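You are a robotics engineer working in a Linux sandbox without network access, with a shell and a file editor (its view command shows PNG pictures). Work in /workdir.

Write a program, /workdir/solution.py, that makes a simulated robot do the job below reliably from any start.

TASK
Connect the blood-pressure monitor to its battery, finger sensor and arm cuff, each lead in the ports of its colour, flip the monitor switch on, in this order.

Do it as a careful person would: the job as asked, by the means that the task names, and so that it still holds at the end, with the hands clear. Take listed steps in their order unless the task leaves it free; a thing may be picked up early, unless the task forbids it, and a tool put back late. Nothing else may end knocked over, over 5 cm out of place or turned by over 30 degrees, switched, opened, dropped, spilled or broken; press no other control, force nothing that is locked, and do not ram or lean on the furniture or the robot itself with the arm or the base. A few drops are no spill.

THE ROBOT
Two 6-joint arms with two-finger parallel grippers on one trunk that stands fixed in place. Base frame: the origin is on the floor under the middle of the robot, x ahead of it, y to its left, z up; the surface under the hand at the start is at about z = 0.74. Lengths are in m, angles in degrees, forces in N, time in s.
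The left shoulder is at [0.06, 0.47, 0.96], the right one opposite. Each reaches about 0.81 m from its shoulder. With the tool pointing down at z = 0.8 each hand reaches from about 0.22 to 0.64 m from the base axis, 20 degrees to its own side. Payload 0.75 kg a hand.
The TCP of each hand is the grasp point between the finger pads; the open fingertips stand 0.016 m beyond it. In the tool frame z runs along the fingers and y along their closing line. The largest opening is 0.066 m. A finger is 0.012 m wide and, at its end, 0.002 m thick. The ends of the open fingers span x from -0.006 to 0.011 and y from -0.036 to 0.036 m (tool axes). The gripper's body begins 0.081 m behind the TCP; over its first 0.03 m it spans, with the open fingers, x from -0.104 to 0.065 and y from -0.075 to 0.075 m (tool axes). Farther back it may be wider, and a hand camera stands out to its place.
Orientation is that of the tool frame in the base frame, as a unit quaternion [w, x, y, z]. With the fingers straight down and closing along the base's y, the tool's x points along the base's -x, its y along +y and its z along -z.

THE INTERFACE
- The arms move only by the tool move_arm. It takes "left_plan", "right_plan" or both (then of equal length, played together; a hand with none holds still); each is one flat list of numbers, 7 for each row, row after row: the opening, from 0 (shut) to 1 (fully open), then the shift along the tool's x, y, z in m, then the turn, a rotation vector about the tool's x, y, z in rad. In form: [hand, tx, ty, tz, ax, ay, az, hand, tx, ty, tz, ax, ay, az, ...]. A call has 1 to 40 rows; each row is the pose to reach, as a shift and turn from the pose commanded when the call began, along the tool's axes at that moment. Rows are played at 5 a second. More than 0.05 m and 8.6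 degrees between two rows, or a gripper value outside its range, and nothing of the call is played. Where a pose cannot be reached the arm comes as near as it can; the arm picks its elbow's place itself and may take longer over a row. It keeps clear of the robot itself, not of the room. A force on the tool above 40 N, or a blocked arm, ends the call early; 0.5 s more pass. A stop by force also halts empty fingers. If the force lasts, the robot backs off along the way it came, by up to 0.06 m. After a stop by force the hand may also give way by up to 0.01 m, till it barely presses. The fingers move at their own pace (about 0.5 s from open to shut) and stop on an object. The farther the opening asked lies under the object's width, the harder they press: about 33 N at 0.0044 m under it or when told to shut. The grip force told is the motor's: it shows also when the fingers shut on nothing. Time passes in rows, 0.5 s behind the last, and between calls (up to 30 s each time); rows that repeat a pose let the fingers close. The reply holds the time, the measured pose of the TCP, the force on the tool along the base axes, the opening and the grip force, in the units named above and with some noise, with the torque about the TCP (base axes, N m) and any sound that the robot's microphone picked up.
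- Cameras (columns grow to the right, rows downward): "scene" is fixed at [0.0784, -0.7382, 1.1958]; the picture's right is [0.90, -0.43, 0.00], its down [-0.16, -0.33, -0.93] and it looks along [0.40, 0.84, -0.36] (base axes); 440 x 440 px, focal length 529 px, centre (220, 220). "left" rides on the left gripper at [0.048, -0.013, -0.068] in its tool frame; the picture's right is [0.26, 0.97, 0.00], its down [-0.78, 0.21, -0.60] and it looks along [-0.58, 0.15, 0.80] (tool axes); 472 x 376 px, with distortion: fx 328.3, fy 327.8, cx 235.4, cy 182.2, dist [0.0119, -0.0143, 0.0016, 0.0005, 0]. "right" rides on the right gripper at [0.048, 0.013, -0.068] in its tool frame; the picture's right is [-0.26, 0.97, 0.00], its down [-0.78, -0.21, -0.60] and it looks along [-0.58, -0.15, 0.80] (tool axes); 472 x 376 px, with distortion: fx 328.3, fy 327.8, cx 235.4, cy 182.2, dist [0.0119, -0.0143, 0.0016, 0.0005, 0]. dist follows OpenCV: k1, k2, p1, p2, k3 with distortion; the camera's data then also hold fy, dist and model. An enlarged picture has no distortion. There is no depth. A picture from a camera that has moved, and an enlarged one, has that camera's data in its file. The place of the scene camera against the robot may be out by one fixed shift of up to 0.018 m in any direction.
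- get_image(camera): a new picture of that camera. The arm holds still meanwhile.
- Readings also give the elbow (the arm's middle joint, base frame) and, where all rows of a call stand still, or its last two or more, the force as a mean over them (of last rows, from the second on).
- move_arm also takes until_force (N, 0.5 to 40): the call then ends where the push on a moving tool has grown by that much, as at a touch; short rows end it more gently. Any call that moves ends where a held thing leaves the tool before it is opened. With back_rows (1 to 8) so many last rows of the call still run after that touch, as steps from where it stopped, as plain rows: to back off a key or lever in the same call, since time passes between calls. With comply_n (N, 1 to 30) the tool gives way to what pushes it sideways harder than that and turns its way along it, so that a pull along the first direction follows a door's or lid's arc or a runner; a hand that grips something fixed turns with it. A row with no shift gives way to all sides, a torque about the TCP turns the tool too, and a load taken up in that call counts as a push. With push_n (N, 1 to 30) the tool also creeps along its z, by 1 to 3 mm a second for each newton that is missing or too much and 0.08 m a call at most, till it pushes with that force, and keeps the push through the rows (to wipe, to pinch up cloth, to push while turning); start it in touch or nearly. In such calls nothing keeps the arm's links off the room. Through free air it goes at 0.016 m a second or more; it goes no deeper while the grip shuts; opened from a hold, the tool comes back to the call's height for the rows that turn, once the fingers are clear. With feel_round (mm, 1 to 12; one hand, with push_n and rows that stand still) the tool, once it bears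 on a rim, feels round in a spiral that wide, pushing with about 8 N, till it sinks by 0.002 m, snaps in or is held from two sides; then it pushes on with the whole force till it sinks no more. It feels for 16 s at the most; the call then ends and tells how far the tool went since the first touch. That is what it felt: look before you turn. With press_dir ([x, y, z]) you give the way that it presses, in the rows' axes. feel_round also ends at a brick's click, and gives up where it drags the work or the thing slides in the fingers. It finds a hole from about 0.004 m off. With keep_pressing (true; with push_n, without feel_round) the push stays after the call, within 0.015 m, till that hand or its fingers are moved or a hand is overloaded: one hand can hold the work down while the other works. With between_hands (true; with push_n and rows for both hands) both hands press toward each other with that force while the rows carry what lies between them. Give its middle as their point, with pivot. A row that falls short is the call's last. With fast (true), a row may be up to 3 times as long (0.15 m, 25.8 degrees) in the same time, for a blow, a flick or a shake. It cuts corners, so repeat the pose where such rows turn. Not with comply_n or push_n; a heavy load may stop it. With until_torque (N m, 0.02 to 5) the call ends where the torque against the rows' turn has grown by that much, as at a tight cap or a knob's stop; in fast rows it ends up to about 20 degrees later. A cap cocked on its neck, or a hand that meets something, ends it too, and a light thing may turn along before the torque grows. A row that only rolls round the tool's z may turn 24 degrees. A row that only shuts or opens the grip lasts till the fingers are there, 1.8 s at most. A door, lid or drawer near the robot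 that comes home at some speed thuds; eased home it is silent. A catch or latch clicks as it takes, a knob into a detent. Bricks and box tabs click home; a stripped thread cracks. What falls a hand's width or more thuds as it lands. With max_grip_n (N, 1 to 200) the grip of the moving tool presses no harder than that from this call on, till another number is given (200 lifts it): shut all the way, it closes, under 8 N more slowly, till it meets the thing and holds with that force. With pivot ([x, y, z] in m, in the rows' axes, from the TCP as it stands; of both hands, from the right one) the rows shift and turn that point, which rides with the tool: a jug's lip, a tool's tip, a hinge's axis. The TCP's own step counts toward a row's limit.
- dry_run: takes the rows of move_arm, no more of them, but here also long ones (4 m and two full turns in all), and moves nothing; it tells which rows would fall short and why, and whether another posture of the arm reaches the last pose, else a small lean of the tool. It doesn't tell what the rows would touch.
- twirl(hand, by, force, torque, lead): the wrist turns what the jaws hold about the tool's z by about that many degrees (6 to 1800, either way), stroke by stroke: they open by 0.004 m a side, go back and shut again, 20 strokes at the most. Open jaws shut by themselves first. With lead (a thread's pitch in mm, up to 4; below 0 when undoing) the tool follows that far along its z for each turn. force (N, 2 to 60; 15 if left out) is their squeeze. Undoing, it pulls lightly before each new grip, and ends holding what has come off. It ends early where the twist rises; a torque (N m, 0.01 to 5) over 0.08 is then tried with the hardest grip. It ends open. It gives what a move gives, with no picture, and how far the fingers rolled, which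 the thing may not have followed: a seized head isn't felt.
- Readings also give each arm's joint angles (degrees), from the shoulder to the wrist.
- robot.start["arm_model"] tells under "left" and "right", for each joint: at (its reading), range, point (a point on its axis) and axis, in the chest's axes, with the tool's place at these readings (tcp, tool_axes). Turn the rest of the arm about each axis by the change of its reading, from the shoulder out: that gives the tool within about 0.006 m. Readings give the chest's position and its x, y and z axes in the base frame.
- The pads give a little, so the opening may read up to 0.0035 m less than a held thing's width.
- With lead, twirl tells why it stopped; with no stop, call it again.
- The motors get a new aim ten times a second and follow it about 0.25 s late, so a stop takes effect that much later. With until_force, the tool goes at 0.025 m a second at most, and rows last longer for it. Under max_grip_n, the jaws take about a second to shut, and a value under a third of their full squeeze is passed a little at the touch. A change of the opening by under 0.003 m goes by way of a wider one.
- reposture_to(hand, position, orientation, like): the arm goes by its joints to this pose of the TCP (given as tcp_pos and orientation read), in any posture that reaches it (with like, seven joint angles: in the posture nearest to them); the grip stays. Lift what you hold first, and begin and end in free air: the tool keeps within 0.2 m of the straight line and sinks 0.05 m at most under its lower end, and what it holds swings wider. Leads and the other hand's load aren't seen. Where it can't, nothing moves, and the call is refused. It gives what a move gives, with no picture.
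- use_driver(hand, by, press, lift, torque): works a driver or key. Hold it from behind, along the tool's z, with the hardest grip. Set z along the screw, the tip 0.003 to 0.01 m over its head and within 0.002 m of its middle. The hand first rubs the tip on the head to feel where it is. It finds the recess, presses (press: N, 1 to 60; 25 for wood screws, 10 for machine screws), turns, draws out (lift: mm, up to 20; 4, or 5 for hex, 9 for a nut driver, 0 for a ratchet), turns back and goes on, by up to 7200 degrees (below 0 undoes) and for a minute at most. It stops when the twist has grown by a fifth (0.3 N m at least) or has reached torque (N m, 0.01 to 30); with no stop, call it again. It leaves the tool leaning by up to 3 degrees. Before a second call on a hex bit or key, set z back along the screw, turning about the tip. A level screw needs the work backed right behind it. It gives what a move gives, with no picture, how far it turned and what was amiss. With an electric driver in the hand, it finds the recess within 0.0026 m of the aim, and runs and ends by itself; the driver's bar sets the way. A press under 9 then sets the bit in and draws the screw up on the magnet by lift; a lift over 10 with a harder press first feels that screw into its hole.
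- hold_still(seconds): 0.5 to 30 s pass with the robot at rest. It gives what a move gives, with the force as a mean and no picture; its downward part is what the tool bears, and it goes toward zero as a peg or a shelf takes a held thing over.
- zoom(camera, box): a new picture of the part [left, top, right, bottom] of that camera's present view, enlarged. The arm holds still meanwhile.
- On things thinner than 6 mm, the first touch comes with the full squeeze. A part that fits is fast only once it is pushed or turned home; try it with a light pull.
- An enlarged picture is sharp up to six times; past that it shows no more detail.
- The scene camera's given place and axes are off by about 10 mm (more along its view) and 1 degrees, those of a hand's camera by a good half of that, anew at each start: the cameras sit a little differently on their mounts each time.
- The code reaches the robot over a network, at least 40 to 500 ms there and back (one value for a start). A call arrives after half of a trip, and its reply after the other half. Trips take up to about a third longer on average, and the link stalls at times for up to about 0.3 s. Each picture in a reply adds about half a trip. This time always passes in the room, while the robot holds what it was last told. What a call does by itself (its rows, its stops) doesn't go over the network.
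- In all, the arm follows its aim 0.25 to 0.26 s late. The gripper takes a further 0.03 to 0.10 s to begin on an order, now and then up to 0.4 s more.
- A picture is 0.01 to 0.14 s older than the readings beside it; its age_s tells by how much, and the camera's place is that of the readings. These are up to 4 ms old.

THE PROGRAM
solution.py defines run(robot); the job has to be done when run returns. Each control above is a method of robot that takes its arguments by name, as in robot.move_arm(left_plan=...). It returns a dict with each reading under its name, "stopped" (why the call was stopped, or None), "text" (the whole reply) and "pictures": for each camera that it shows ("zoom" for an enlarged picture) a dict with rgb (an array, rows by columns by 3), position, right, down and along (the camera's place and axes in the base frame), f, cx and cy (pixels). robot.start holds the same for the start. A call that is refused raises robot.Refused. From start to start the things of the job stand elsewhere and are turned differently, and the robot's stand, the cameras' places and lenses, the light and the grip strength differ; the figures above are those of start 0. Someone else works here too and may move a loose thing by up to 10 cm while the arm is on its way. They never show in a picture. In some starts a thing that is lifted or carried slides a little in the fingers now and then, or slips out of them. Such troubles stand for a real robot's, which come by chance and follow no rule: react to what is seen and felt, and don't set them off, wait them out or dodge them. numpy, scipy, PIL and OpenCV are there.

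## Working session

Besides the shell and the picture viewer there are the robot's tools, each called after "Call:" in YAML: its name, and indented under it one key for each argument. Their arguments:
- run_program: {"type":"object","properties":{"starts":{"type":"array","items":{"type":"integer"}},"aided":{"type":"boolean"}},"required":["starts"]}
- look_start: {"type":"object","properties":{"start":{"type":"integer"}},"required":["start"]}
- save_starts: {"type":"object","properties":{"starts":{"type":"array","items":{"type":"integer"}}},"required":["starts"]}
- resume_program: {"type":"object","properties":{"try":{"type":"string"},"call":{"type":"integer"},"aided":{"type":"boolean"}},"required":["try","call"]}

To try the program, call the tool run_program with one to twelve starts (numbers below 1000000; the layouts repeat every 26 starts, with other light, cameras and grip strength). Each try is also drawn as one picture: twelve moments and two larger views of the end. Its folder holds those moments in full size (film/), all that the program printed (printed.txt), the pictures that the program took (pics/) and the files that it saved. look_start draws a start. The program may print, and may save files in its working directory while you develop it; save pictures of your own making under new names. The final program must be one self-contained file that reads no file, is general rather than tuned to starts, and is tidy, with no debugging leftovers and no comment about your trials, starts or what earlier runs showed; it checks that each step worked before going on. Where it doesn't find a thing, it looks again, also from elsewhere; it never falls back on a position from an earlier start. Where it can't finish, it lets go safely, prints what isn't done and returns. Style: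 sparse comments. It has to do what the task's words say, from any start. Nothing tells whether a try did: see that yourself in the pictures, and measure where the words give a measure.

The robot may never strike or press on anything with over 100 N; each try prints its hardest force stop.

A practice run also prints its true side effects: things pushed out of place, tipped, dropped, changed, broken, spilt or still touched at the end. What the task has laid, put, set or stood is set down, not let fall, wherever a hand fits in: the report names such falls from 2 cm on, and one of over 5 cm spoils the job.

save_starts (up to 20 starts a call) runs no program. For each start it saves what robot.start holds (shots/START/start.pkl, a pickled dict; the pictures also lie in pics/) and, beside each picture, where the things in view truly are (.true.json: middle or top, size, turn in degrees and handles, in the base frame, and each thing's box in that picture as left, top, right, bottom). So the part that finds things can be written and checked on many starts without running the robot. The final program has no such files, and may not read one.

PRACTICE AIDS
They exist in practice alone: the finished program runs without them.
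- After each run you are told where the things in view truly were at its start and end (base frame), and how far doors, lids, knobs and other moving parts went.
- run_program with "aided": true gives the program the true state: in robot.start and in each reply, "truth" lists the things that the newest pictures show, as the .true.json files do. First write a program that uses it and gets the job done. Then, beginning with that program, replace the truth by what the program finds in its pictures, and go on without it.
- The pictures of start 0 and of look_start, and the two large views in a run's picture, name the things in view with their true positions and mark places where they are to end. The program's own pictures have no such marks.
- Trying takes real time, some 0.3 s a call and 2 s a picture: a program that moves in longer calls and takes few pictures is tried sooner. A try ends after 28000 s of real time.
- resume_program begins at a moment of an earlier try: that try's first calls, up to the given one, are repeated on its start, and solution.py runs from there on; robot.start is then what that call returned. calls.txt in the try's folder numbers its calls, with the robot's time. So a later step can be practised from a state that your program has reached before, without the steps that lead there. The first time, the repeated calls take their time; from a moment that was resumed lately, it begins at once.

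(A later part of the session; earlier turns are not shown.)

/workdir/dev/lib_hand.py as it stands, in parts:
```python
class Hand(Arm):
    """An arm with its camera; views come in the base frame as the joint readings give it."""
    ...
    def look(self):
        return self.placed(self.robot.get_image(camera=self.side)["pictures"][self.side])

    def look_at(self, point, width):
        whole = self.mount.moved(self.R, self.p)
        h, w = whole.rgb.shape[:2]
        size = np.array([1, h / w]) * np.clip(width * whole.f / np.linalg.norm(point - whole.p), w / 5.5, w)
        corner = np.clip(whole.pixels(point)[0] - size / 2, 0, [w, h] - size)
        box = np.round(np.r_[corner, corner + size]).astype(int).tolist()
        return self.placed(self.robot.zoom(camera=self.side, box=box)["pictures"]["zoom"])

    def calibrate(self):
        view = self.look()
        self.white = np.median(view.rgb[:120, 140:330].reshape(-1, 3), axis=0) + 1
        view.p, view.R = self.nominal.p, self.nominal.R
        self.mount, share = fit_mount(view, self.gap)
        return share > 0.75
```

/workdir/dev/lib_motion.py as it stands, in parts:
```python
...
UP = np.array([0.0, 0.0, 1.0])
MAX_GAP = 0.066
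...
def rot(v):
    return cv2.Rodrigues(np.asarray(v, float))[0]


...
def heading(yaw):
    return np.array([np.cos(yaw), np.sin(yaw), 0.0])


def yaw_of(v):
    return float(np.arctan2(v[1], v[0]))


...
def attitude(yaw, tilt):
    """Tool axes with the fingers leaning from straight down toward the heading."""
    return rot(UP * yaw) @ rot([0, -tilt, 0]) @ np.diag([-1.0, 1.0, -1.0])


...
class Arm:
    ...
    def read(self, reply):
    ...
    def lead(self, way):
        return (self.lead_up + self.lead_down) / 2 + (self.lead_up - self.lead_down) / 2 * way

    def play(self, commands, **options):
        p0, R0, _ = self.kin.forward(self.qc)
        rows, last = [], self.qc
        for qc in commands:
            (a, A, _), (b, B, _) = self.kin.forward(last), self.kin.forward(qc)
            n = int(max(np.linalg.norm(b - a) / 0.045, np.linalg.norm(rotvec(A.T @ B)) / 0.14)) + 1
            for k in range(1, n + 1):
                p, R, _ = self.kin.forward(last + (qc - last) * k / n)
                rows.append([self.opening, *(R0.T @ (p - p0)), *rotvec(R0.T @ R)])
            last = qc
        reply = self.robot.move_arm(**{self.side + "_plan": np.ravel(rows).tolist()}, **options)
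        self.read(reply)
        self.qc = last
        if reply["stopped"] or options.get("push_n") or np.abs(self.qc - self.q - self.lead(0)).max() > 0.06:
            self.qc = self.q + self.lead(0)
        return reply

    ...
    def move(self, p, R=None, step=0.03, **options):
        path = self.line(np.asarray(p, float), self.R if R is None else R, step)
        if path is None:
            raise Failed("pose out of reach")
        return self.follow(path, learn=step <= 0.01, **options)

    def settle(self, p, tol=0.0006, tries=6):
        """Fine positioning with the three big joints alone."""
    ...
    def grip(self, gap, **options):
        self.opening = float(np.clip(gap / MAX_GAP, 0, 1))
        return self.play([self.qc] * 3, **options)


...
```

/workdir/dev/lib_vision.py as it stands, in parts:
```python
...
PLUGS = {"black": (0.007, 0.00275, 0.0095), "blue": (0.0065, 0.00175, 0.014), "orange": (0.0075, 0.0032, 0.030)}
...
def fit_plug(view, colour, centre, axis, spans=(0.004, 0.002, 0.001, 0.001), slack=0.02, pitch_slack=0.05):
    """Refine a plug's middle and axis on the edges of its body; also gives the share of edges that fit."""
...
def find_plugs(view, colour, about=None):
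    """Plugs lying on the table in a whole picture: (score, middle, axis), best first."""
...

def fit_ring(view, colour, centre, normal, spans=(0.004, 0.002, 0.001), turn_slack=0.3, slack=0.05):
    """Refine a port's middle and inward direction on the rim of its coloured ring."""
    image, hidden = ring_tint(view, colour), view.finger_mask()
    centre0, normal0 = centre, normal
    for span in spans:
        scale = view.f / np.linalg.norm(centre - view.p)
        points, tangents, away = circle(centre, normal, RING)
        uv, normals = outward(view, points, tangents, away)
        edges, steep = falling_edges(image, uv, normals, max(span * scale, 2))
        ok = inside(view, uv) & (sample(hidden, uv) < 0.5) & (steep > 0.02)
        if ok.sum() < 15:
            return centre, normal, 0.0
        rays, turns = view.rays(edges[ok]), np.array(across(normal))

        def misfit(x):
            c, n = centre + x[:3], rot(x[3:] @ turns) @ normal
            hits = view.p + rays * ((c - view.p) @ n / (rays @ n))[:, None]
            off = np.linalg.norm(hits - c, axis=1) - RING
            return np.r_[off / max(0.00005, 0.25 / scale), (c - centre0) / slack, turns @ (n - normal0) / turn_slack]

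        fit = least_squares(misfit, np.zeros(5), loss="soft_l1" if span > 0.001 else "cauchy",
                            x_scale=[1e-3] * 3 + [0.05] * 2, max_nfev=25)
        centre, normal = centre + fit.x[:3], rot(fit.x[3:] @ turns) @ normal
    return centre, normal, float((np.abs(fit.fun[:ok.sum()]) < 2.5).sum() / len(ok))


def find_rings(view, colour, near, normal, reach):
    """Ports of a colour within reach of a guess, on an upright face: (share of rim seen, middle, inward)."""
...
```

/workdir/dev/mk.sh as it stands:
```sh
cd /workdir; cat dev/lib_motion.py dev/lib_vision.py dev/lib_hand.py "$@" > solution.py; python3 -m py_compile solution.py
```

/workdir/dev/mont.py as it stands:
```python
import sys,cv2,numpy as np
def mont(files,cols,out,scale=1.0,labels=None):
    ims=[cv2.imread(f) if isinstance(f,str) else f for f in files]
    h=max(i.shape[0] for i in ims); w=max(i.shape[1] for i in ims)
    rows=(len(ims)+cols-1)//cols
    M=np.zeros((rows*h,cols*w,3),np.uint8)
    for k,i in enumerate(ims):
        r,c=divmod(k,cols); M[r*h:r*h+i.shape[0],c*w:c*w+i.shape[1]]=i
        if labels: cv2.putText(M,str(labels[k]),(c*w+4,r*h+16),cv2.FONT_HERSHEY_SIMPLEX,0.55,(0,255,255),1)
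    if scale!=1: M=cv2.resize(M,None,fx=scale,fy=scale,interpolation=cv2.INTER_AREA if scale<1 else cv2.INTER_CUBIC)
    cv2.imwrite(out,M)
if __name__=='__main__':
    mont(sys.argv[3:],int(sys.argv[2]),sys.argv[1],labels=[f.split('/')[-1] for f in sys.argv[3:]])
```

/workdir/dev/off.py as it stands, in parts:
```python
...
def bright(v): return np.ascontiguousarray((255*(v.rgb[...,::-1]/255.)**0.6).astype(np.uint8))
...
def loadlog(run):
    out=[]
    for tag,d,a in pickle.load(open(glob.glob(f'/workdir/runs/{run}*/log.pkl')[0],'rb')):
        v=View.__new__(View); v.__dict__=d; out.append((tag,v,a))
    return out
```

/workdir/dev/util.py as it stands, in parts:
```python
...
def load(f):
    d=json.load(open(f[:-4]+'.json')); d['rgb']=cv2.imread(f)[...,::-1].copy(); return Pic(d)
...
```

```bash
cd /workdir/dev; cat t3.py; cat off.py; ls ../runs; cat ../solution.py | tail -60
```

```text
import pickle
LOG=[]
def keep(tag,v,*a): LOG.append((tag,v.__dict__,a)); return v
TILT=np.radians(45)
def run(robot):
    np.set_printoptions(precision=1,suppress=True)
    try: run2(robot)
    finally: pickle.dump(LOG,open('log.pkl','wb'))
def snd(r): return [l for l in r['text'].split('\n') if not l.startswith(('time_s','left','right','chest'))]
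def run2(robot):
    D=np.radians
    L,Rr=Hand(robot,'left'),Hand(robot,'right')
    Rr.move([0.28,-0.25,0.96],attitude(0,0)); L.move([0.28,0.22,0.96],attitude(0,0))
    for A in (L,Rr): A.calibrate()
    for A,col,py,sel in ((Rr,'blue',-0.125,-1),(L,'orange',0.07,1)):
        A.move([0.28,{'black':0.2,'blue':-0.2,'orange':0.03}[col],0.96],attitude(0,0))
        v=keep('survey',A.look(),col)
        P=find_plugs(v,col)
        G=find_rings(v,col,np.array([0.53,py,0.79]),heading(0),0.06)
        _,pc,pn=G[0]
        for back,up in ((0.10,0.06),(0.065,0.055)):
            pn=heading(yaw_of(pn))
            A.move(pc-back*pn+up*UP,attitude(yaw_of(pn),TILT))
            v=keep('ring',A.look(),col); _,pc,_=find_rings(v,col,pc,pn,0.04)[0]
            v=keep('ringz',A.look_at(pc,0.06),col); pc,pn,q=fit_ring(v,col,pc,pn); print('ring',pc*1e3,pn*57.3,q)
        _,c,a=max(P[:2],key=lambda p:p[1][1]*sel)
        r=PLUGS[col][0]
        A.opening=0.04/MAX_GAP
        for back,up in ((0.07,0.06),(0.03,0.035)):
            h=heading(yaw_of(a))
            A.move(c-back*h+up*UP,attitude(yaw_of(a),TILT))
            if back>0.05:
                v=keep('plug',A.look(),col); P=find_plugs(v,col,yaw_of(a)); _,c,a=min(P,key=lambda p:np.linalg.norm(p[1]-c))
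            v=keep('plugz',A.look_at(c,0.06),col,c,a); c,a,q=fit_plug(v,col,c,a)
        R=rot(UP*yaw_of(a))@rot([0,-np.arcsin(a[2]),0]); top=R[:,2]; R=R@attitude(0,TILT)
        g=c-0.0045*a+(0.018-r)*top
        A.move(g+0.015*UP,R,step=0.01); A.settle(g+0.015*UP,0.001,2)
        v=keep('plugz',A.look_at(c,0.06),col,c,a); c,a,q=fit_plug(v,col,c,a)
        g=c-0.0045*a+(0.018-r)*top
        A.move(g,R,step=0.004); A.settle(g,0.001,2)
        A.grip(0)
        lc,la=A.R.T@(c-A.p),A.R.T@a; lc[1]=0
        A.move(A.p+0.025*UP,R,step=0.01)
        R=rot(UP*yaw_of(pn))@rot([0,-np.arcsin(pn[2]),0])@attitude(0,TILT)
        reach=0.013+PLUGS[col][2]
        A.move(pc-pn*(reach+0.02)-0.02*UP-R@lc,R,step=0.01)
        v=keep('low',A.look_at((pc+A.p+A.R@lc)/2,0.07),col,pc,pn,A.p+A.R@lc,A.R@la)
        c,a,q=fit_plug(v,col,A.p+A.R@lc,A.R@la,slack=0.003); p,Rt,_=v.hand; lc,la=Rt.T@(c-p),Rt.T@a; print('held',lc*1e3,la*57.3,q)
        pc,_,q=fit_ring(v,col,pc,pn,turn_slack=0.002); print('ring',pc*1e3,q)
        lt=lc+la*reach
        R=rot(np.cross(A.R@la,pn))@A.R
        for k,d in enumerate((0.012,0.006,0.003)):
            t=pc-pn*d-R@lt; A.move(t,R,step=0.003); A.settle(pc-pn*d-A.R@lt,0.0007,3)
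            v=keep('al',A.look_at(A.p+A.R@lt,0.05),col,pc,pn)
            pc2,_,q=fit_ring(v,col,pc,pn,turn_slack=0.002,slack=0.001); print('ring',pc2*1e3,round(q,2),'tip off',(A.p+A.R@lt-pc2)*1e3); pc=pc2
        for d in np.arange(0.0,PLUGS[col][2]+0.008,0.004):
            r=A.move(pc+pn*d-R@lt,R,step=0.002); print('in',round(d*1e3),(A.p+A.R@lt-pc)*1e3,A.force,r['stopped'],snd(r))
        keep('in',A.look(),col)
        print(snd(A.grip(0.03)),A.gap); A.move(A.p+[-0.03,0,0.06],R); keep('after',A.look(),col); A.grip(0.066)
        A.move([0.28,0.25*A.sign,0.96],attitude(0,0)); keep('after',A.look(),col)
import sys,pickle,glob,json,time
for f in ('lib_motion','lib_vision'): exec(open(f'/workdir/dev/{f}.py').read())
from mont import mont
np.set_printoptions(precision=2,suppress=True,linewidth=170)
def q2R(q):
    w,*v=unit(q); return rot(2*np.arctan2(np.linalg.norm(v),w)*unit(v))
def bright(v): return np.ascontiguousarray((255*(v.rgb[...,::-1]/255.)**0.6).astype(np.uint8))
def dots(im,uv,c=(0,0,255),r=1):
    for u in uv:
        if np.all(np.abs(u)<5000): cv2.circle(im,tuple(np.round(u).astype(int)),r,c,-1)
def startview(s,side):
    st=pickle.load(open(f'/workdir/shots/{s}/start.pkl','rb'))
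    p,R,gap=np.array(st[side+'_tcp_pos']),q2R(st[side+'_orientation']),st[side+'_finger_gap']
    v=View(st['pictures'][side]).moved(R.T,-R.T@p)
    m,q=fit_mount(v,gap); w=m.moved(R,p); w.hand=(p,R,gap)
    w.white=np.median(w.rgb[:100,140:330].reshape(-1,3),axis=0)
    return w,q,(m.p-v.p)*1e3
def truth(s):
    th={}
    for c in ['scene','left','right']:
        for t in json.load(open(f'/workdir/shots/{s}/pics/000_{c}.true.json'))['things']: th[(t['name'],tuple(t['centre']))]=t
    return list(th.values())
def loadlog(run):
    out=[]
    for tag,d,a in pickle.load(open(glob.glob(f'/workdir/runs/{run}*/log.pkl')[0],'rb')):
        v=View.__new__(View); v.__dict__=d; out.append((tag,v,a))
    return out
003_start0
004_start7
005_start8
006_start1
006_start8
007_start8
008_start8
009_start8
import numpy as np
def run(robot):
    np.set_printoptions(precision=1,suppress=True)
    print([k for k in robot.start if not k.startswith(('left','right'))])
    p0=np.array(robot.start['left_tcp_pos'])
    def rep(tag,r):
        print(tag,r['time_s'],(np.array(r['left_tcp_pos'])-p0)*1e3,r['left_orientation'],r['left_wrist_force'],r['left_torque'],[l[:150] for l in r['text'].split('\n') if not l.startswith(('time_s','left_','left j','right','chest','stops'))])
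        t=[t['centre'] for t in robot.get_image(camera='left')['truth'] if t['name'] in('orange plug','blood-pressure monitor')]; print('   ',t)
    d=[-0.707,0,0.707]
    rep('start',robot.hold_still(seconds=0.5))
    for f in (6,12,18,25):
        try: rep(f,robot.move_arm(left_plan=[0,0,0,0,0,0,0]*10,push_n=f,press_dir=d,comply_n=2))
        except robot.Refused as e: print('refused',e)
```

```bash
cd /workdir; ls; ls runs/008_start8 runs/008_start8/film; cat runs/008_start8/calls.txt | cut -c1-150 | head -120; cat runs/009_start8/printed.txt | cut -c1-400
```

```text
__pycache__
dev
pics
runs
shots
solution.py
start0
runs/008_start8:
calls.txt
film
film.png
log.pkl
pics
printed.txt
solution.py

runs/008_start8/film:
00_0s.png
01_11s.png
02_22s.png
03_34s.png
04_46s.png
05_57s.png
06_62s.png
07_74s.png
08_89s.png
09_99s.png
10_110s.png
11_118s.png
1 1.8 s move_arm
2 3.7 s move_arm
3 3.9 s get_image
4 4.4 s get_image
5 5.7 s move_arm
6 5.9 s get_image
7 8.8 s move_arm
8 9.1 s get_image
9 9.6 s zoom
10 10.8 s move_arm
11 11.0 s get_image
12 11.6 s zoom
13 13.4 s move_arm
14 13.6 s get_image
15 14.1 s zoom
16 15.3 s move_arm
17 15.5 s zoom
18 16.9 s move_arm
19 17.8 s move_arm
20 18.7 s move_arm
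21 19.0 s zoom
22 20.6 s move_arm
23 21.5 s move_arm
24 22.5 s move_arm
25 24.0 s move_arm
26 25.3 s move_arm
27 28.0 s move_arm
28 28.2 s zoom
29 30.8 s move_arm
30 31.7 s move_arm
31 32.7 s move_arm
32 33.6 s move_arm
33 33.8 s zoom
34 35.0 s move_arm
35 35.9 s move_arm
36 36.1 s zoom
37 37.5 s move_arm
38 38.4 s move_arm
39 39.3 s move_arm
40 39.5 s zoom
41 41.2 s move_arm
42 42.5 s move_arm
43 44.0 s move_arm
44 45.7 s move_arm
45 47.5 s move_arm
46 49.3 s move_arm
47 49.5 s get_image
48 51.2 s move_arm
49 52.5 s move_arm
50 52.7 s get_image
51 54.4 s move_arm
52 56.9 s move_arm
53 57.1 s get_image
54 59.3 s move_arm
55 59.6 s get_image
56 62.3 s move_arm
57 62.5 s get_image
58 63.0 s zoom
59 64.3 s move_arm
60 64.5 s get_image
61 65.2 s zoom
62 67.0 s move_arm
63 67.2 s get_image
64 68.0 s zoom
65 69.2 s move_arm
66 69.4 s zoom
67 70.9 s move_arm
68 71.8 s move_arm
69 72.7 s move_arm
70 72.9 s zoom
71 74.3 s move_arm
72 75.2 s move_arm
73 76.2 s move_arm
74 77.8 s move_arm
75 79.1 s move_arm
76 82.4 s move_arm
77 82.6 s zoom
78 85.4 s move_arm
79 86.3 s move_arm
80 86.5 s zoom
81 88.5 s move_arm
82 89.4 s move_arm
83 90.3 s move_arm
84 91.3 s move_arm
85 91.5 s zoom
86 92.7 s move_arm
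87 93.6 s move_arm
88 94.5 s move_arm
89 95.4 s move_arm
90 95.6 s zoom
91 97.4 s move_arm
92 98.7 s move_arm
93 100.1 s move_arm
94 101.6 s move_arm
95 102.9 s move_arm
96 104.4 s move_arm
97 105.8 s move_arm
98 107.1 s move_arm
99 108.5 s move_arm
100 109.9 s move_arm
101 110.1 s get_image
102 111.7 s move_arm
103 113.0 s move_arm
104 113.2 s get_image
105 114.8 s move_arm
106 117.5 s move_arm
107 117.7 s get_image
['stopped', 'text', 'time_s', 'chest position', 'chest axes', 'stops so far', '4.17 times; it has an f, cx and cy of its own', 'truth', 'pictures', 'arm_model']
start 96.9 [-0.1  0.1  0.2] [0.385, -0.006, 0.923, -0.004] [10.8, -15.3, -9.4] [0.09, 0.07, 0.15] []
    [[0.505, 0.07, 0.786], [0.445, 0.027, 0.748], [0.6, 0.07, 0.843]]
6 99.6 [ 6.8 -0.5  5.2] [0.379, -0.012, 0.925, -0.006] [-3.6, 4.6, 0.8] [-0.19, -0.1, -0.23] ['stopped in row 8 (left hand): the force on the tool passed its limit at 40 N (the readings are from after the stop); the commanded pose is now the mea']
    [[0.511, 0.069, 0.79], [0.445, 0.027, 0.748], [0.6, 0.07, 0.843]]
12 102.6 [13.5 -0.6  0.2] [0.372, -0.012, 0.928, -0.004] [-24.7, 18.7, 5.0] [0.36, -0.1, 0.3] []
    [[0.517, 0.069, 0.787], [0.446, 0.027, 0.748], [0.6, 0.07, 0.843]]
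18 104.2 [17.7 -0.4 -1.1] [0.371, -0.012, 0.929, -0.002] [3.8, -2.7, -0.5] [-0.28, 0.05, -0.23] ['stopped in row 4 (left hand): the force on the tool passed its limit at 40 N (the readings are from after the stop); the commanded pose is now the mea']
    [[0.521, 0.069, 0.786], [0.446, 0.027, 0.748], [0.6, 0.07, 0.843]]
25 106.1 [23.1 -0.2 -2. ] [0.368, -0.014, 0.93, 0.002] [12.8, -10.8, -2.4] [-0.19, 0.02, -0.14] ['stopped in row 4 (left hand): the force on the tool passed its limit at 40 N (the readings are from after the stop); the commanded pose is now the mea']
    [[0.527, 0.069, 0.785], [0.449, 0.026, 0.748], [0.6, 0.07, 0.843]]
```

View /workdir/start0/pics/000_scene.png

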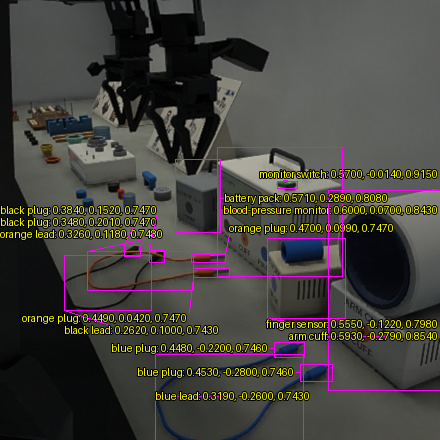

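```bash
cd /workdir; cat runs/008_start8/printed.txt | cut -c1-330; cat dev/a3.py
```

```text
ring [ 537.2 -137.8  783. ] [57.1 -4.9 -0.2] 1.0
ring [ 537.1 -134.9  783. ] [57.1 -4.8 -0.6] 1.0
held [ 5.  -0.5 12.1] [-41.6  -0.4  39.4] 0.753968253968254
ring [ 538.4 -137.3  783.6] 0.5111111111111111
ring [ 537.7 -135.5  783.4] 0.37 tip off [-10.8  -0.1  -2.2]
ring [ 541.1 -135.8  782.7] 0.28 tip off [-9.7  0.6  0.3]
ring [ 545.3 -136.2  782.4] 0.2 tip off [-6.7  0.1  0. ]
in 0 [-0.1  0.8  1. ] [-12.7 -11.7   6.4] None []
in 4 [0.5 1.1 0.9] [-15.  -10.4   8.6] None []
in 8 [ 3.4  1.2 -0.8] [-22.1 -16.   10.5] None []
in 12 [ 6.1  1.6 -1.8] [-27.  -13.2  12.4] None []
in 16 [ 8.1  1.5 -1.5] [-1.4  1.1  2.5] stopped in row 6 (right hand): the force on the tool passed its limit at 40 N (the readings are from after the stop); the commanded pose is now the measured one ['heard: snap', 'stops so far: 1, the hardest at 40 N', 'stopped in row 6 (right hand): the force on the tool passed its limit at
in 20 [ 8.2  1.5 -1.7] [-1.5  0.8  1.7] stopped in row 6 (right hand): the force on the tool passed its limit at 40 N (the readings are from after the stop); the commanded pose is now the measured one ['stops so far: 2, the hardest at 40 N', 'stopped in row 6 (right hand): the force on the tool passed its limit at 40 N (the read
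['stops so far: 2, the hardest at 40 N'] 0.0299
ring [548.4  78.5 791.8] [57.3  0.8  2.2] 1.0
ring [547.3  79.8 791.5] [57.3  1.1  1.9] 1.0
held [ 3.8  0.3 12.1] [-41.3   1.2  39.7] 0.7575757575757576
ring [547.9  74.1 793.9] 0.6333333333333333
ring [555.6  77.3 791.9] 0.4 tip off [-19.3  -3.3   2.1]
ring [556.2  76.8 791.3] 0.32 tip off [-6.4  0.4  0.2]
ring [561.7  77.3 790.3] 0.32 tip off [-8.4 -0.9  0.7]
in 0 [-1.4 -1.2  1.2] [-11.   11.3   7. ] None ['stops so far: 2, the hardest at 40 N']
in 4 [ 2.9 -1.2  0.8] [-15.2  16.3   8.1] None ['stops so far: 2, the hardest at 40 N']
in 8 [ 5.7 -0.9  0.4] [-19.6  19.9   8.3] None ['stops so far: 2, the hardest at 40 N']
in 12 [ 7.4 -1.4 -1.9] [-27.8  24.3  12.2] None ['stops so far: 2, the hardest at 40 N']
in 16 [ 8.  -0.7 -2.5] [-1.   2.1  1.7] stopped in row 3 (left hand): the force on the tool passed its limit at 40 N (the readings are from after the stop); the commanded pose is now the measured one ['stops so far: 3, the hardest at 40 N', 'stopped in row 3 (left hand): the force on the tool passed its limit at 40 N (the readin
in 20 [ 8.1 -0.8 -3. ] [-2.2  1.   3. ] stopped in row 4 (left hand): the force on the tool passed its limit at 40 N (the readings are from after the stop); the commanded pose is now the measured one ['stops so far: 4, the hardest at 40 N', 'stopped in row 4 (left hand): the force on the tool passed its limit at 40 N (the readin
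in 24 [ 8.1 -0.7 -3. ] [-2.8  3.2  2.5] stopped in row 3 (left hand): the force on the tool passed its limit at 40 N (the readings are from after the stop); the commanded pose is now the measured one ['stops so far: 5, the hardest at 40 N', 'stopped in row 3 (left hand): the force on the tool passed its limit at 40 N (the readin
in 28 [ 8.  -0.7 -3.5] [-2.7  1.8  1.9] stopped in row 4 (left hand): the force on the tool passed its limit at 40 N (the readings are from after the stop); the commanded pose is now the measured one ['stops so far: 6, the hardest at 40 N', 'stopped in row 4 (left hand): the force on the tool passed its limit at 40 N (the readin
in 32 [ 8.3 -0.8 -4. ] [-1.9 -0.2  2.6] stopped in row 4 (left hand): the force on the tool passed its limit at 40 N (the readings are from after the stop); the commanded pose is now the measured one ['stops so far: 7, the hardest at 40 N', 'stopped in row 4 (left hand): the force on the tool passed its limit at 40 N (the readin
in 36 [ 8.4 -0.9 -4. ] [-2.4  1.1  2.2] stopped in row 3 (left hand): the force on the tool passed its limit at 40 N (the readings are from after the stop); the commanded pose is now the measured one ['stops so far: 8, the hardest at 40 N', 'stopped in row 3 (left hand): the force on the tool passed its limit at 40 N (the readin
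['stops so far: 8, the hardest at 40 N'] 0.0295
from util import *
log,st=pickle.load(open('/workdir/runs/005_start8/log.pkl','rb'))
K=Kin(st,'left'); D=[];F=[];Js=[];M=[]
for k,e in enumerate(log):
    r=e['r']; q=np.radians(np.array(r['left_joint angles'])[K.k]); p=np.array(r['left_tcp_pos']); R=quat2R(r['left_orientation'])
    qr,_=K.ik(p,R,q); qc,_=K.ik(e['cp'],e['cR'],q); Js.append(K.fk(qr)[2])
    D.append(qr-qc); F.append(r['left_wrist_force']); M.append(r['left_torque'])
D=np.array(D);F=np.array(F);M=np.array(M);Js=np.array(Js)
for name,f in (('pinv6',lambda J:np.linalg.pinv(J[:3].T)),('first3',lambda J:np.c_[np.linalg.inv(J[:3,:3].T),np.zeros((3,3))])):
    A=np.concatenate([np.c_[f(J)*d,f(J)[:,:3]] for J,d in zip(Js,D)]); x=np.linalg.lstsq(A,F.ravel(),rcond=None)[0]
    print(name,x,np.std(A@x-F.ravel()))
T=np.array([J[:3].T@f for J,f in zip(Js,F)])
for j in range(3):
    print(j,np.c_[np.degrees(D[:,j]),T[:,j]][np.argsort(D[:,j])][::2].T.round(2))
print(Js[0])
```

View /workdir/runs/008_start8/film.png

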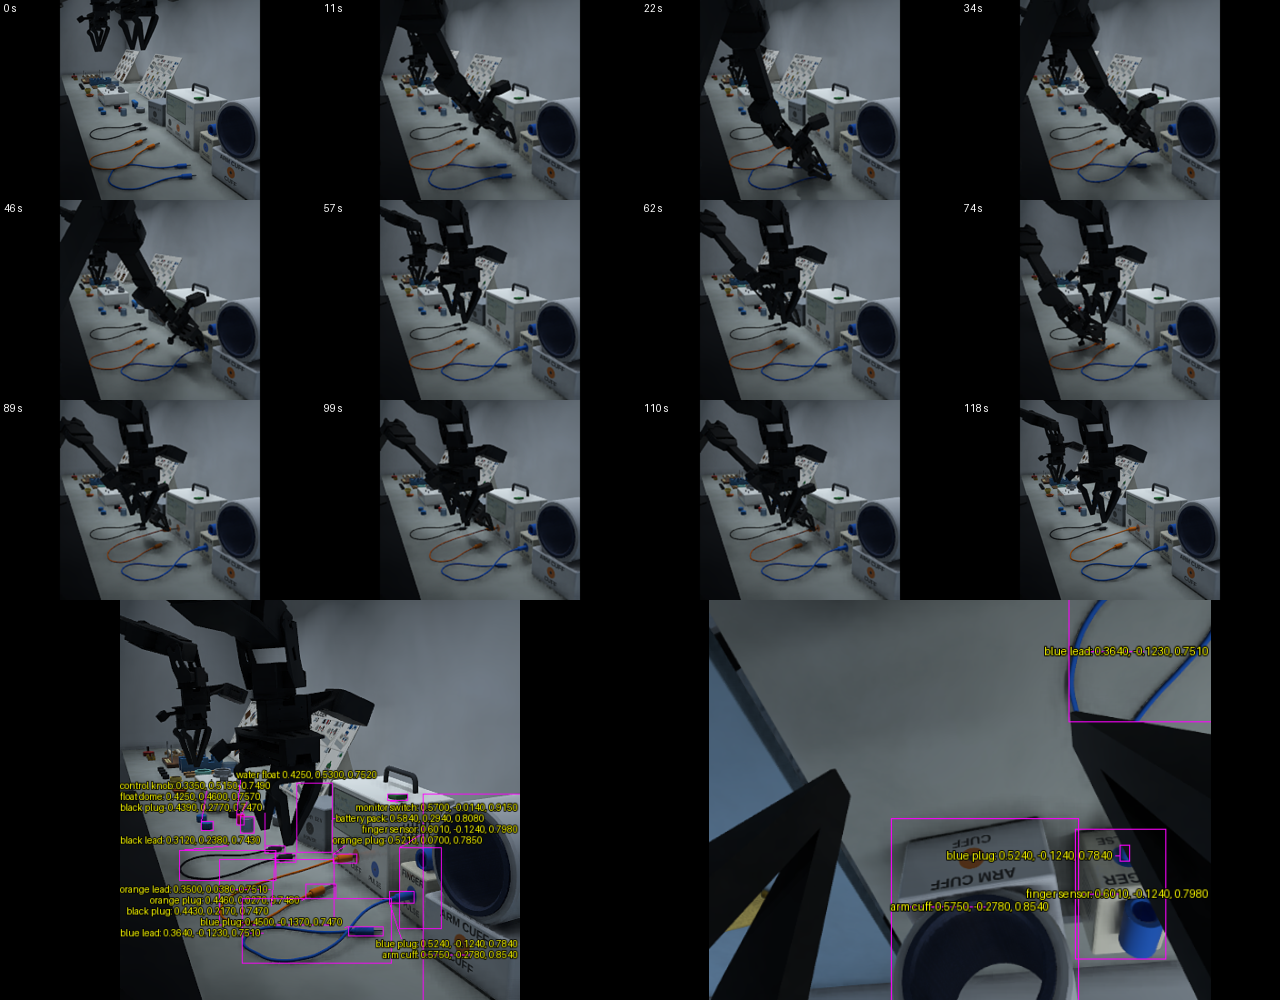

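```bash
cd /workdir; df -h . | tail -1; ls runs/008_start8/pics | head -12; ls runs/008_start8/pics | wc -l; du -sh runs/008_start8; head -3 runs/009_start8/calls.txt; tail -3 runs/009_start8/calls.txt; ls runs/009_start8/pics | head -5; cat dev/mont.py; cd dev; python3 -c "
from off import *
ims=[]
for run in ('007','008'):
    L=loadlog(run); print(run,[(i,t,a[0]) for i,(t,v,a) in enumerate(L) if t in('low','al')])
"
```

```text
/dev/vda        252G  1.6G   80G   2% /
000_left.json
000_left.png
000_right.json
000_right.png
000_scene.json
000_scene.png
003_left.json
003_left.png
004_right.json
004_right.png
007_right.json
007_right.png
74
27M	runs/008_start8
1 1.8 s move_arm
2 3.7 s move_arm
3 3.9 s get_image
98 104.6 s get_image
99 106.1 s move_arm
100 106.3 s get_image
107_zoom.json
107_zoom.png
109_left.json
109_left.png
112_left.json
import sys,cv2,numpy as np
def mont(files,cols,out,scale=1.0,labels=None):
    ims=[cv2.imread(f) if isinstance(f,str) else f for f in files]
    h=max(i.shape[0] for i in ims); w=max(i.shape[1] for i in ims)
    rows=(len(ims)+cols-1)//cols
    M=np.zeros((rows*h,cols*w,3),np.uint8)
    for k,i in enumerate(ims):
        r,c=divmod(k,cols); M[r*h:r*h+i.shape[0],c*w:c*w+i.shape[1]]=i
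        if labels: cv2.putText(M,str(labels[k]),(c*w+4,r*h+16),cv2.FONT_HERSHEY_SIMPLEX,0.55,(0,255,255),1)
    if scale!=1: M=cv2.resize(M,None,fx=scale,fy=scale,interpolation=cv2.INTER_AREA if scale<1 else cv2.INTER_CUBIC)
    cv2.imwrite(out,M)
if __name__=='__main__':
    mont(sys.argv[3:],int(sys.argv[2]),sys.argv[1],labels=[f.split('/')[-1] for f in sys.argv[3:]])
007 []
008 [(9, 'low', 'blue'), (10, 'al', 'blue'), (11, 'al', 'blue'), (12, 'al', 'blue'), (25, 'low', 'orange'), (26, 'al', 'orange'), (27, 'al', 'orange'), (28, 'al', 'orange')]
```

```bash
cd /workdir/dev; python3 -c "
from off import *
L=loadlog('008'); ims=[bright(L[i][1]) for i in (9,12,25,28)]
L=loadlog('007'); print([(i,t) for i,(t,v,a) in enumerate(L)])
ims+=[bright(v) for t,v,a in L if t.startswith('held')][:4]
mont(ims,4,'m.png',0.8)
"
```

```text
[(0, 'survey'), (1, 'ring'), (2, 'ringz'), (3, 'ring'), (4, 'ringz'), (5, 'plug'), (6, 'plugz'), (7, 'plugz'), (8, 'plugz'), (9, 'held'), (10, 'heldz'), (11, 'near'), (12, 'nearz'), (13, 'near'), (14, 'nearz'), (15, 'survey'), (16, 'ring'), (17, 'ringz'), (18, 'ring'), (19, 'ringz'), (20, 'plug'), (21, 'plugz'), (22, 'plugz'), (23, 'plugz'), (24, 'held'), (25, 'heldz'), (26, 'near'), (27, 'nearz'), (28, 'near'), (29, 'nearz'), (30, 'survey'), (31, 'ring'), (32, 'ringz'), (33, 'ring'), (34, 'ringz'), (35, 'plug'), (36, 'plugz')]
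```

View /workdir/dev/m.png

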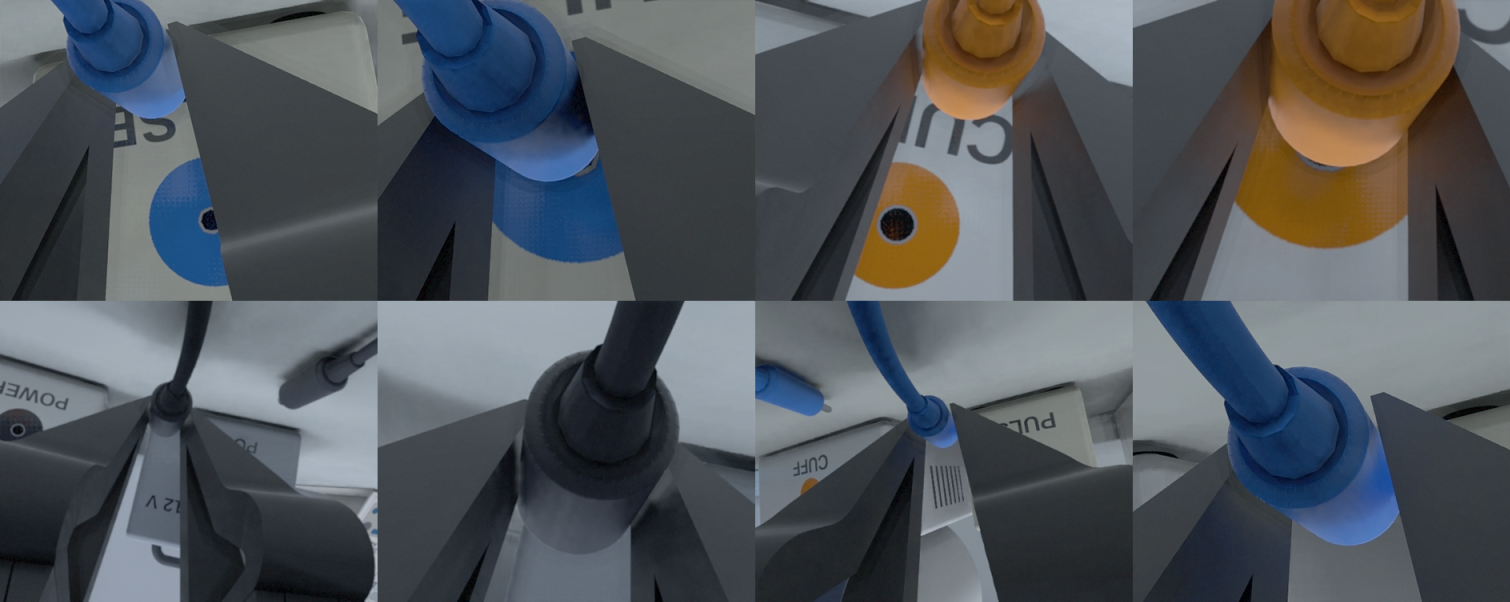

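```bash
cd /workdir/dev; cat > rec.py <<'EOF'

# ---- dev only ----
import pickle, glob, traceback
REPLAY = None
def _pack(r):
    r = dict(r); r['pictures'] = {k: dict(v, rgb=cv2.imencode('.png', np.asarray(v['rgb']))[1]) for k, v in r.get('pictures', {}).items()}
    return r
def _unpack(r):
    r = dict(r); r['pictures'] = {k: dict(v, rgb=cv2.imdecode(v['rgb'], 1)) for k, v in r.get('pictures', {}).items()}
    return r
class Rec:
    def __init__(s, robot, old=None, n=0):
        s.robot, s.old, s.n, s.log, s.Refused = robot, old, n, [], getattr(robot, 'Refused', RuntimeError)
        s.start = _unpack(old['start']) if old else robot.start
        s.truth = s.start.get('truth')
    def __getattr__(s, name):
        def call(**kw):
            i = len(s.log)
            if i < s.n:
                nm, _, r = s.old['log'][i]
                if nm != name: raise SystemExit(f'replay differs at {i+1}: {nm} / {name}')
                if isinstance(r, str): s.log.append((name, kw, r)); raise s.Refused(r)
                r = _unpack(r)
            else:
                if s.robot is None: raise SystemExit('end of record')
                try: r = getattr(s.robot, name)(**kw)
                except s.Refused as e: s.log.append((name, kw, str(e))); raise
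            s.log.append((name, kw, _pack(r)))
            if r.get('pictures') and r.get('truth'): s.truth = r['truth']
            return r
        return call
_run = run
def run(robot):
    global REC
    np.set_printoptions(precision=1, suppress=True, linewidth=200)
    old, n = None, 0
    if REPLAY:
        old, n = pickle.load(open(glob.glob(f'/workdir/runs/{REPLAY[0]}*/rec.pkl')[0], 'rb')), REPLAY[1]
    REC = Rec(robot, old, n)
    try: _run(REC)
    except Exception: print(traceback.format_exc()[-900:])
    finally:
        if robot is not None: pickle.dump(dict(start=_pack(REC.start), log=REC.log), open('rec.pkl', 'wb'))
EOF
python3 - <<'EOF'
import re
s=open('lib_motion.py').read()
s=s.replace('''        if reply["stopped"] or options.get("push_n") or np.abs(self.qc - self.q - self.lead(0)).max() > 0.06:
            self.qc = self.q + self.lead(0)
''','''        if "commanded pose is now the measured one" in reply["text"]:
            self.qc = self.q.copy()
''')
open('lib_motion.py','w').write(s)
s=open('lib_vision.py').read()
s=s.replace("turn_slack=0.3, slack=0.05):","turn_slack=0.3, slack=0.05, depth_slack=0.05):")
s=s.replace("(c - centre0) / slack, turns @ (n - normal0) / turn_slack]","(c - centre0) / slack, (c - centre0) @ normal0 / depth_slack,\n                         turns @ (n - normal0) / turn_slack]")
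open('lib_vision.py','w').write(s)
EOF
cat > t4.py <<'EOF'
TILT=np.radians(45)
DATA=[]
def snd(r): return [l[:60] for l in r['text'].split('\n') if not l.startswith(('time_s','left','right','chest','stops so'))]
def tru(n): return [np.array(t['centre'])*1e3 for t in REC.truth if t['name']==n]
def run(robot):
    L,Rr=Hand(robot,'left'),Hand(robot,'right')
    Rr.move([0.28,-0.25,0.96],attitude(0,0)); L.move([0.28,0.22,0.96],attitude(0,0))
    L.calibrate()
    A,col,py,sel=L,'orange',0.07,1
    A.move([0.28,0.03,0.96],attitude(0,0))
    v=A.look()
    P=find_plugs(v,col)
    G=find_rings(v,col,np.array([0.53,py,0.79]),heading(0),0.06)
    _,pc,pn=G[0]
    for back,up in ((0.10,0.06),(0.065,0.055)):
        pn=heading(yaw_of(pn))
        A.move(pc-back*pn+up*UP,attitude(yaw_of(pn),TILT))
        v=A.look(); _,pc,_=find_rings(v,col,pc,pn,0.04)[0]
        v=A.look_at(pc,0.06); pc,pn,q=fit_ring(v,col,pc,pn); print('ring',pc*1e3,pn*57.3,q)
    _,c,a=max(P[:2],key=lambda p:p[1][1]*sel)
    r=PLUGS[col][0]
    A.opening=0.04/MAX_GAP
    for back,up in ((0.07,0.06),(0.03,0.035)):
        h=heading(yaw_of(a))
        A.move(c-back*h+up*UP,attitude(yaw_of(a),TILT))
        if back>0.05:
            v=A.look(); P=find_plugs(v,col,yaw_of(a)); _,c,a=min(P,key=lambda p:np.linalg.norm(p[1]-c))
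        v=A.look_at(c,0.06); c,a,q=fit_plug(v,col,c,a)
    R=rot(UP*yaw_of(a))@rot([0,-np.arcsin(a[2]),0]); top=R[:,2]; R=R@attitude(0,TILT)
    g=c-0.0045*a+(0.018-r)*top
    A.move(g+0.015*UP,R,step=0.01); A.settle(g+0.015*UP,0.001,2)
    v=A.look_at(c,0.06); c,a,q=fit_plug(v,col,c,a)
    g=c-0.0045*a+(0.018-r)*top
    A.move(g,R,step=0.004); A.settle(g,0.001,2)
    A.grip(0)
    lc,la=A.R.T@(c-A.p),A.R.T@a; lc[1]=0
    A.move(A.p+0.025*UP,R,step=0.01)
    R=rot(UP*yaw_of(pn))@rot([0,-np.arcsin(pn[2]),0])@attitude(0,TILT)
    reach=0.013+PLUGS[col][2]
    A.move(pc-pn*(reach+0.02)-0.02*UP-R@lc,R,step=0.01)
    v=A.look_at((pc+A.p+A.R@lc)/2,0.07)
    c,a,q=fit_plug(v,col,A.p+A.R@lc,A.R@la,slack=0.003); p,Rt,_=v.hand; lc,la=Rt.T@(c-p),Rt.T@a; print('held',lc*1e3,la*57.3,q)
    pc,_,q=fit_ring(v,col,pc,pn,turn_slack=0.002); print('ring',pc*1e3,q)
    lt=lc+la*reach
    R=rot(np.cross(A.R@la,pn))@A.R
    for k,d in enumerate((0.010,0.005,0.002)):
        t=pc-pn*d-R@lt; A.move(t,R,step=0.003); A.settle(pc-pn*d-A.R@lt,0.0007,3)
        v=A.look_at(A.p+A.R@lt,0.05)
        pc2,_,q=fit_ring(v,col,pc,pn,turn_slack=0.002,depth_slack=0.00002); print('ring',pc2*1e3,round(q,2),'tip off',(A.p+A.R@lt-pc2)*1e3,tru('orange plug')); pc=pc2
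    for d in (0.003,0.008,0.012):
        r=A.move(pc+pn*d-R@lt,R,step=0.002); print('in',round(d*1e3),(A.p+A.R@lt-pc)*1e3,A.force,snd(r))
    A.look(); print(tru('orange plug'),'call',len(REC.log))
    q0=A.qc.copy()
    for j,amp in ((0,5),(3,3),(4,3),(5,5),(1,1),(2,0.7)):
        for k in (0.5,1,0,-0.5,-1,0):
            qc=q0.copy(); qc[j]+=np.radians(amp*k)
            r=A.play([qc]*4); DATA.append((j,qc,A.q,A.force,np.array(r['left_torque'])))
            if abs(k)==1: print(j,k,np.degrees(qc-A.q),(A.p+A.R@lt-pc)*1e3,A.force,r['left_torque'],snd(r))
    pickle.dump((DATA,A.kin.__dict__),open('data.pkl','wb'))
    A.look(); print(tru('orange plug'),'call',len(REC.log))
EOF
sh mk.sh dev/t4.py dev/rec.py
```

```text
(no output)
```

Call:
run_program:
  starts: [8]
  aided: true

```text
start 8: the program ran to its end; ended at 106 s after 83 calls; force stops 0; side effects: vm orange lead a is still touched; picture: runs/010_start8/film.png
truly, at the start (base frame, m): orange lead middle [0.28, -0.005, 0.744]; orange plug middle [0.391, 0.085, 0.747], turned -61.0 degrees; orange plug middle [0.419, 0.032, 0.747], turned -66.0 degrees; black lead middle [0.312, 0.238, 0.743]; black plug middle [0.439, 0.277, 0.747], turned -86.0 degrees; black plug middle [0.443, 0.217, 0.747], turned -86.0 degrees; blue lead middle [0.314, -0.135, 0.743]; blue plug middle [0.448, -0.138, 0.746], turned -104.0 degrees; blue plug middle [0.434, -0.196, 0.746], turned -104.0 degrees; monitor switch middle [0.57, -0.014, 0.915], turned to -10.0 degrees (shut -10.0, open 10.0); arm cuff middle [0.575, -0.278, 0.854], turned -85.0 degrees; blood-pressure monitor middle [0.6, 0.07, 0.843], turned -90.0 degrees; finger sensor middle [0.6, -0.125, 0.798], turned -90.0 degrees
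truly, at the end (base frame, m): orange lead middle [0.388, 0.045, 0.743]; orange plug middle [0.527, 0.078, 0.789], turned -71.0 degrees; orange plug middle [0.491, 0.004, 0.748], turned -86.0 degrees; black lead middle [0.312, 0.238, 0.743]; black plug middle [0.439, 0.277, 0.747], turned -86.0 degrees; black plug middle [0.443, 0.217, 0.747], turned -86.0 degrees; blue lead middle [0.314, -0.135, 0.743]; blue plug middle [0.448, -0.138, 0.747], turned -104.0 degrees; blue plug middle [0.434, -0.196, 0.746], turned -104.0 degrees; monitor switch middle [0.57, -0.014, 0.915], turned to -10.0 degrees (shut -10.0, open 10.0); blood-pressure monitor middle [0.601, 0.07, 0.843], turned -90.0 degrees; finger sensor middle [0.6, -0.125, 0.798], turned -90.0 degrees; battery pack middle [0.584, 0.294, 0.808], turned -75.0 degrees; arm cuff middle [0.575, -0.278, 0.854], turned -85.0 degrees; float dome middle [0.425, 0.46, 0.757], turned 90.0 degrees; filter cover middle [0.52, 0.48, 0.752], turned 90.0 degrees
truly, parts that move: monitor switch turns from -10 (shut) to 10 (open) degrees: -10 at the start, -10 to -10 on the way, -10 at the end
ring [549.   78.6 791.6] [57.3  0.9  2.2] 1.0
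ring [547.2  80.3 791.2] [57.3  1.1  1.8] 1.0
held [8.6 1.4 6.3] [-40.6  -6.   39.9] 0.6060606060606061
ring [548.2  73.8 794.1] 0.6
ring [548.2  77.6 791.8] 0.4 tip off [-9.6 -4.2  2.7] [array([496.,  67., 787.]), array([429.,  32., 748.])]
ring [548.2  77.  791.7] 0.32 tip off [-4.9 -0.4 -0.6] [array([501.,  70., 783.]), array([429.,  32., 748.])]
ring [548.2  77.1 791.1] 0.32 tip off [-4.  -1.1 -0.5] [array([502.,  70., 784.]), array([429.,  32., 748.])]
in 3 [-3.  -1.6 -3.3] [-19.8  15.2   6.8] []
in 8 [-1.1 -1.9 -8.1] [-24.6  19.3   4.7] []
in 12 [ 3.1 -2.  -9.4] [-28.6  18.6   2.6] []
[array([508.,  69., 777.]), array([429.,  32., 748.])] call 46
0 1 [ 0.  -0.6  0.1 -0.8 -0.2  0.5] [-11.4 -30.5  -1.5] [-4.7  8.1 -0.3] [0.02, 0.04, 0.07] []
0 -1 [-4.7 -0.9  0.7 -1.4  0.1  0.8] [25.9 11.6 -2.1] [-13.4 -17.7   1.3] [0.18, 0.11, -0.07] []
3 1 [ 0.1 -0.6  0.4  0.3 -0.1  0.1] [21.7 12.  -3.7] [ 4.9 -3.4 -1.2] [-0.04, -0.08, -0.13] []
3 -1 [-0.2 -0.8  0.5 -2.1 -0.1  0.8] [26.3  7.4  3.7] [-7.8  4.4  1.6] [-0.04, 0.27, 0.1] []
4 1 [-0.  -0.8  0.6 -0.6  0.3  0.3] [24.9 20.2  2.2] [ 0.7 -0.8 -1.1] [-0.35, 0.07, -0.26] []
4 -1 [-0.  -0.7  0.5 -0.3 -0.2  0.4] [26.  -2.2  0.5] [ 7.4 -9.7 -1.4] [0.21, 0.1, 0.32] []
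5 1 [-0.  -0.6  0.5 -0.6 -0.   0.8] [24.9 11.2  1.4] [ 4.  -5.4 -0.8] [0.31, -0.06, 0.19] []
5 -1 [-0.  -0.6  0.6 -0.4 -0.1 -0.1] [25.6  7.6  1.9] [-3.1  4.   0. ] [-0.29, 0.09, -0.1] []
1 1 [ 0.   0.2  0.6 -0.4  0.2  0.7] [26.1  8.9  1. ] [-8.3 10.7  4.8] [-0.28, 0.01, -0.25] []
1 -1 [ 0.  -1.8  0.7 -0.7 -0.   0.4] [26.   9.3  1.3] [ 4.5 -5.  -5.3] [-0.28, 0.09, -0.19] []
2 1 [ 0.1 -0.7  1.3 -0.8 -0.1  0.7] [25.3 10.1  0.8] [  8.  -10.3  -0.3] [0.1, 0.03, 0.14] []
2 -1 [-0.  -0.7  0.3 -0.9 -0.2  0.7] [26.   8.4  2.7] [-9.5 12.2  0.9] [-0.06, -0.1, -0.26] []
[array([527.,  78., 789.]), array([491.,   4., 748.])] call 83
```

```bash
cd /workdir/dev; ls ../runs/010_start8/pics/*.png | tail -12 | xargs -n1 basename | tr '\n' ' '; python3 -c "
from off import *
fs=sorted(glob.glob('../runs/010_start8/pics/*.png'))[-8:]
mont([(255*(cv2.imread(f)/255.)**0.6).astype(np.uint8) for f in fs],4,'m.png',0.8,labels=[f[-12:] for f in fs])
"
```

```text
011_left.png 013_zoom.png 015_left.png 016_zoom.png 018_zoom.png 023_zoom.png 032_zoom.png 038_zoom.png 044_zoom.png 049_zoom.png 054_left.png 100_left.png 
```

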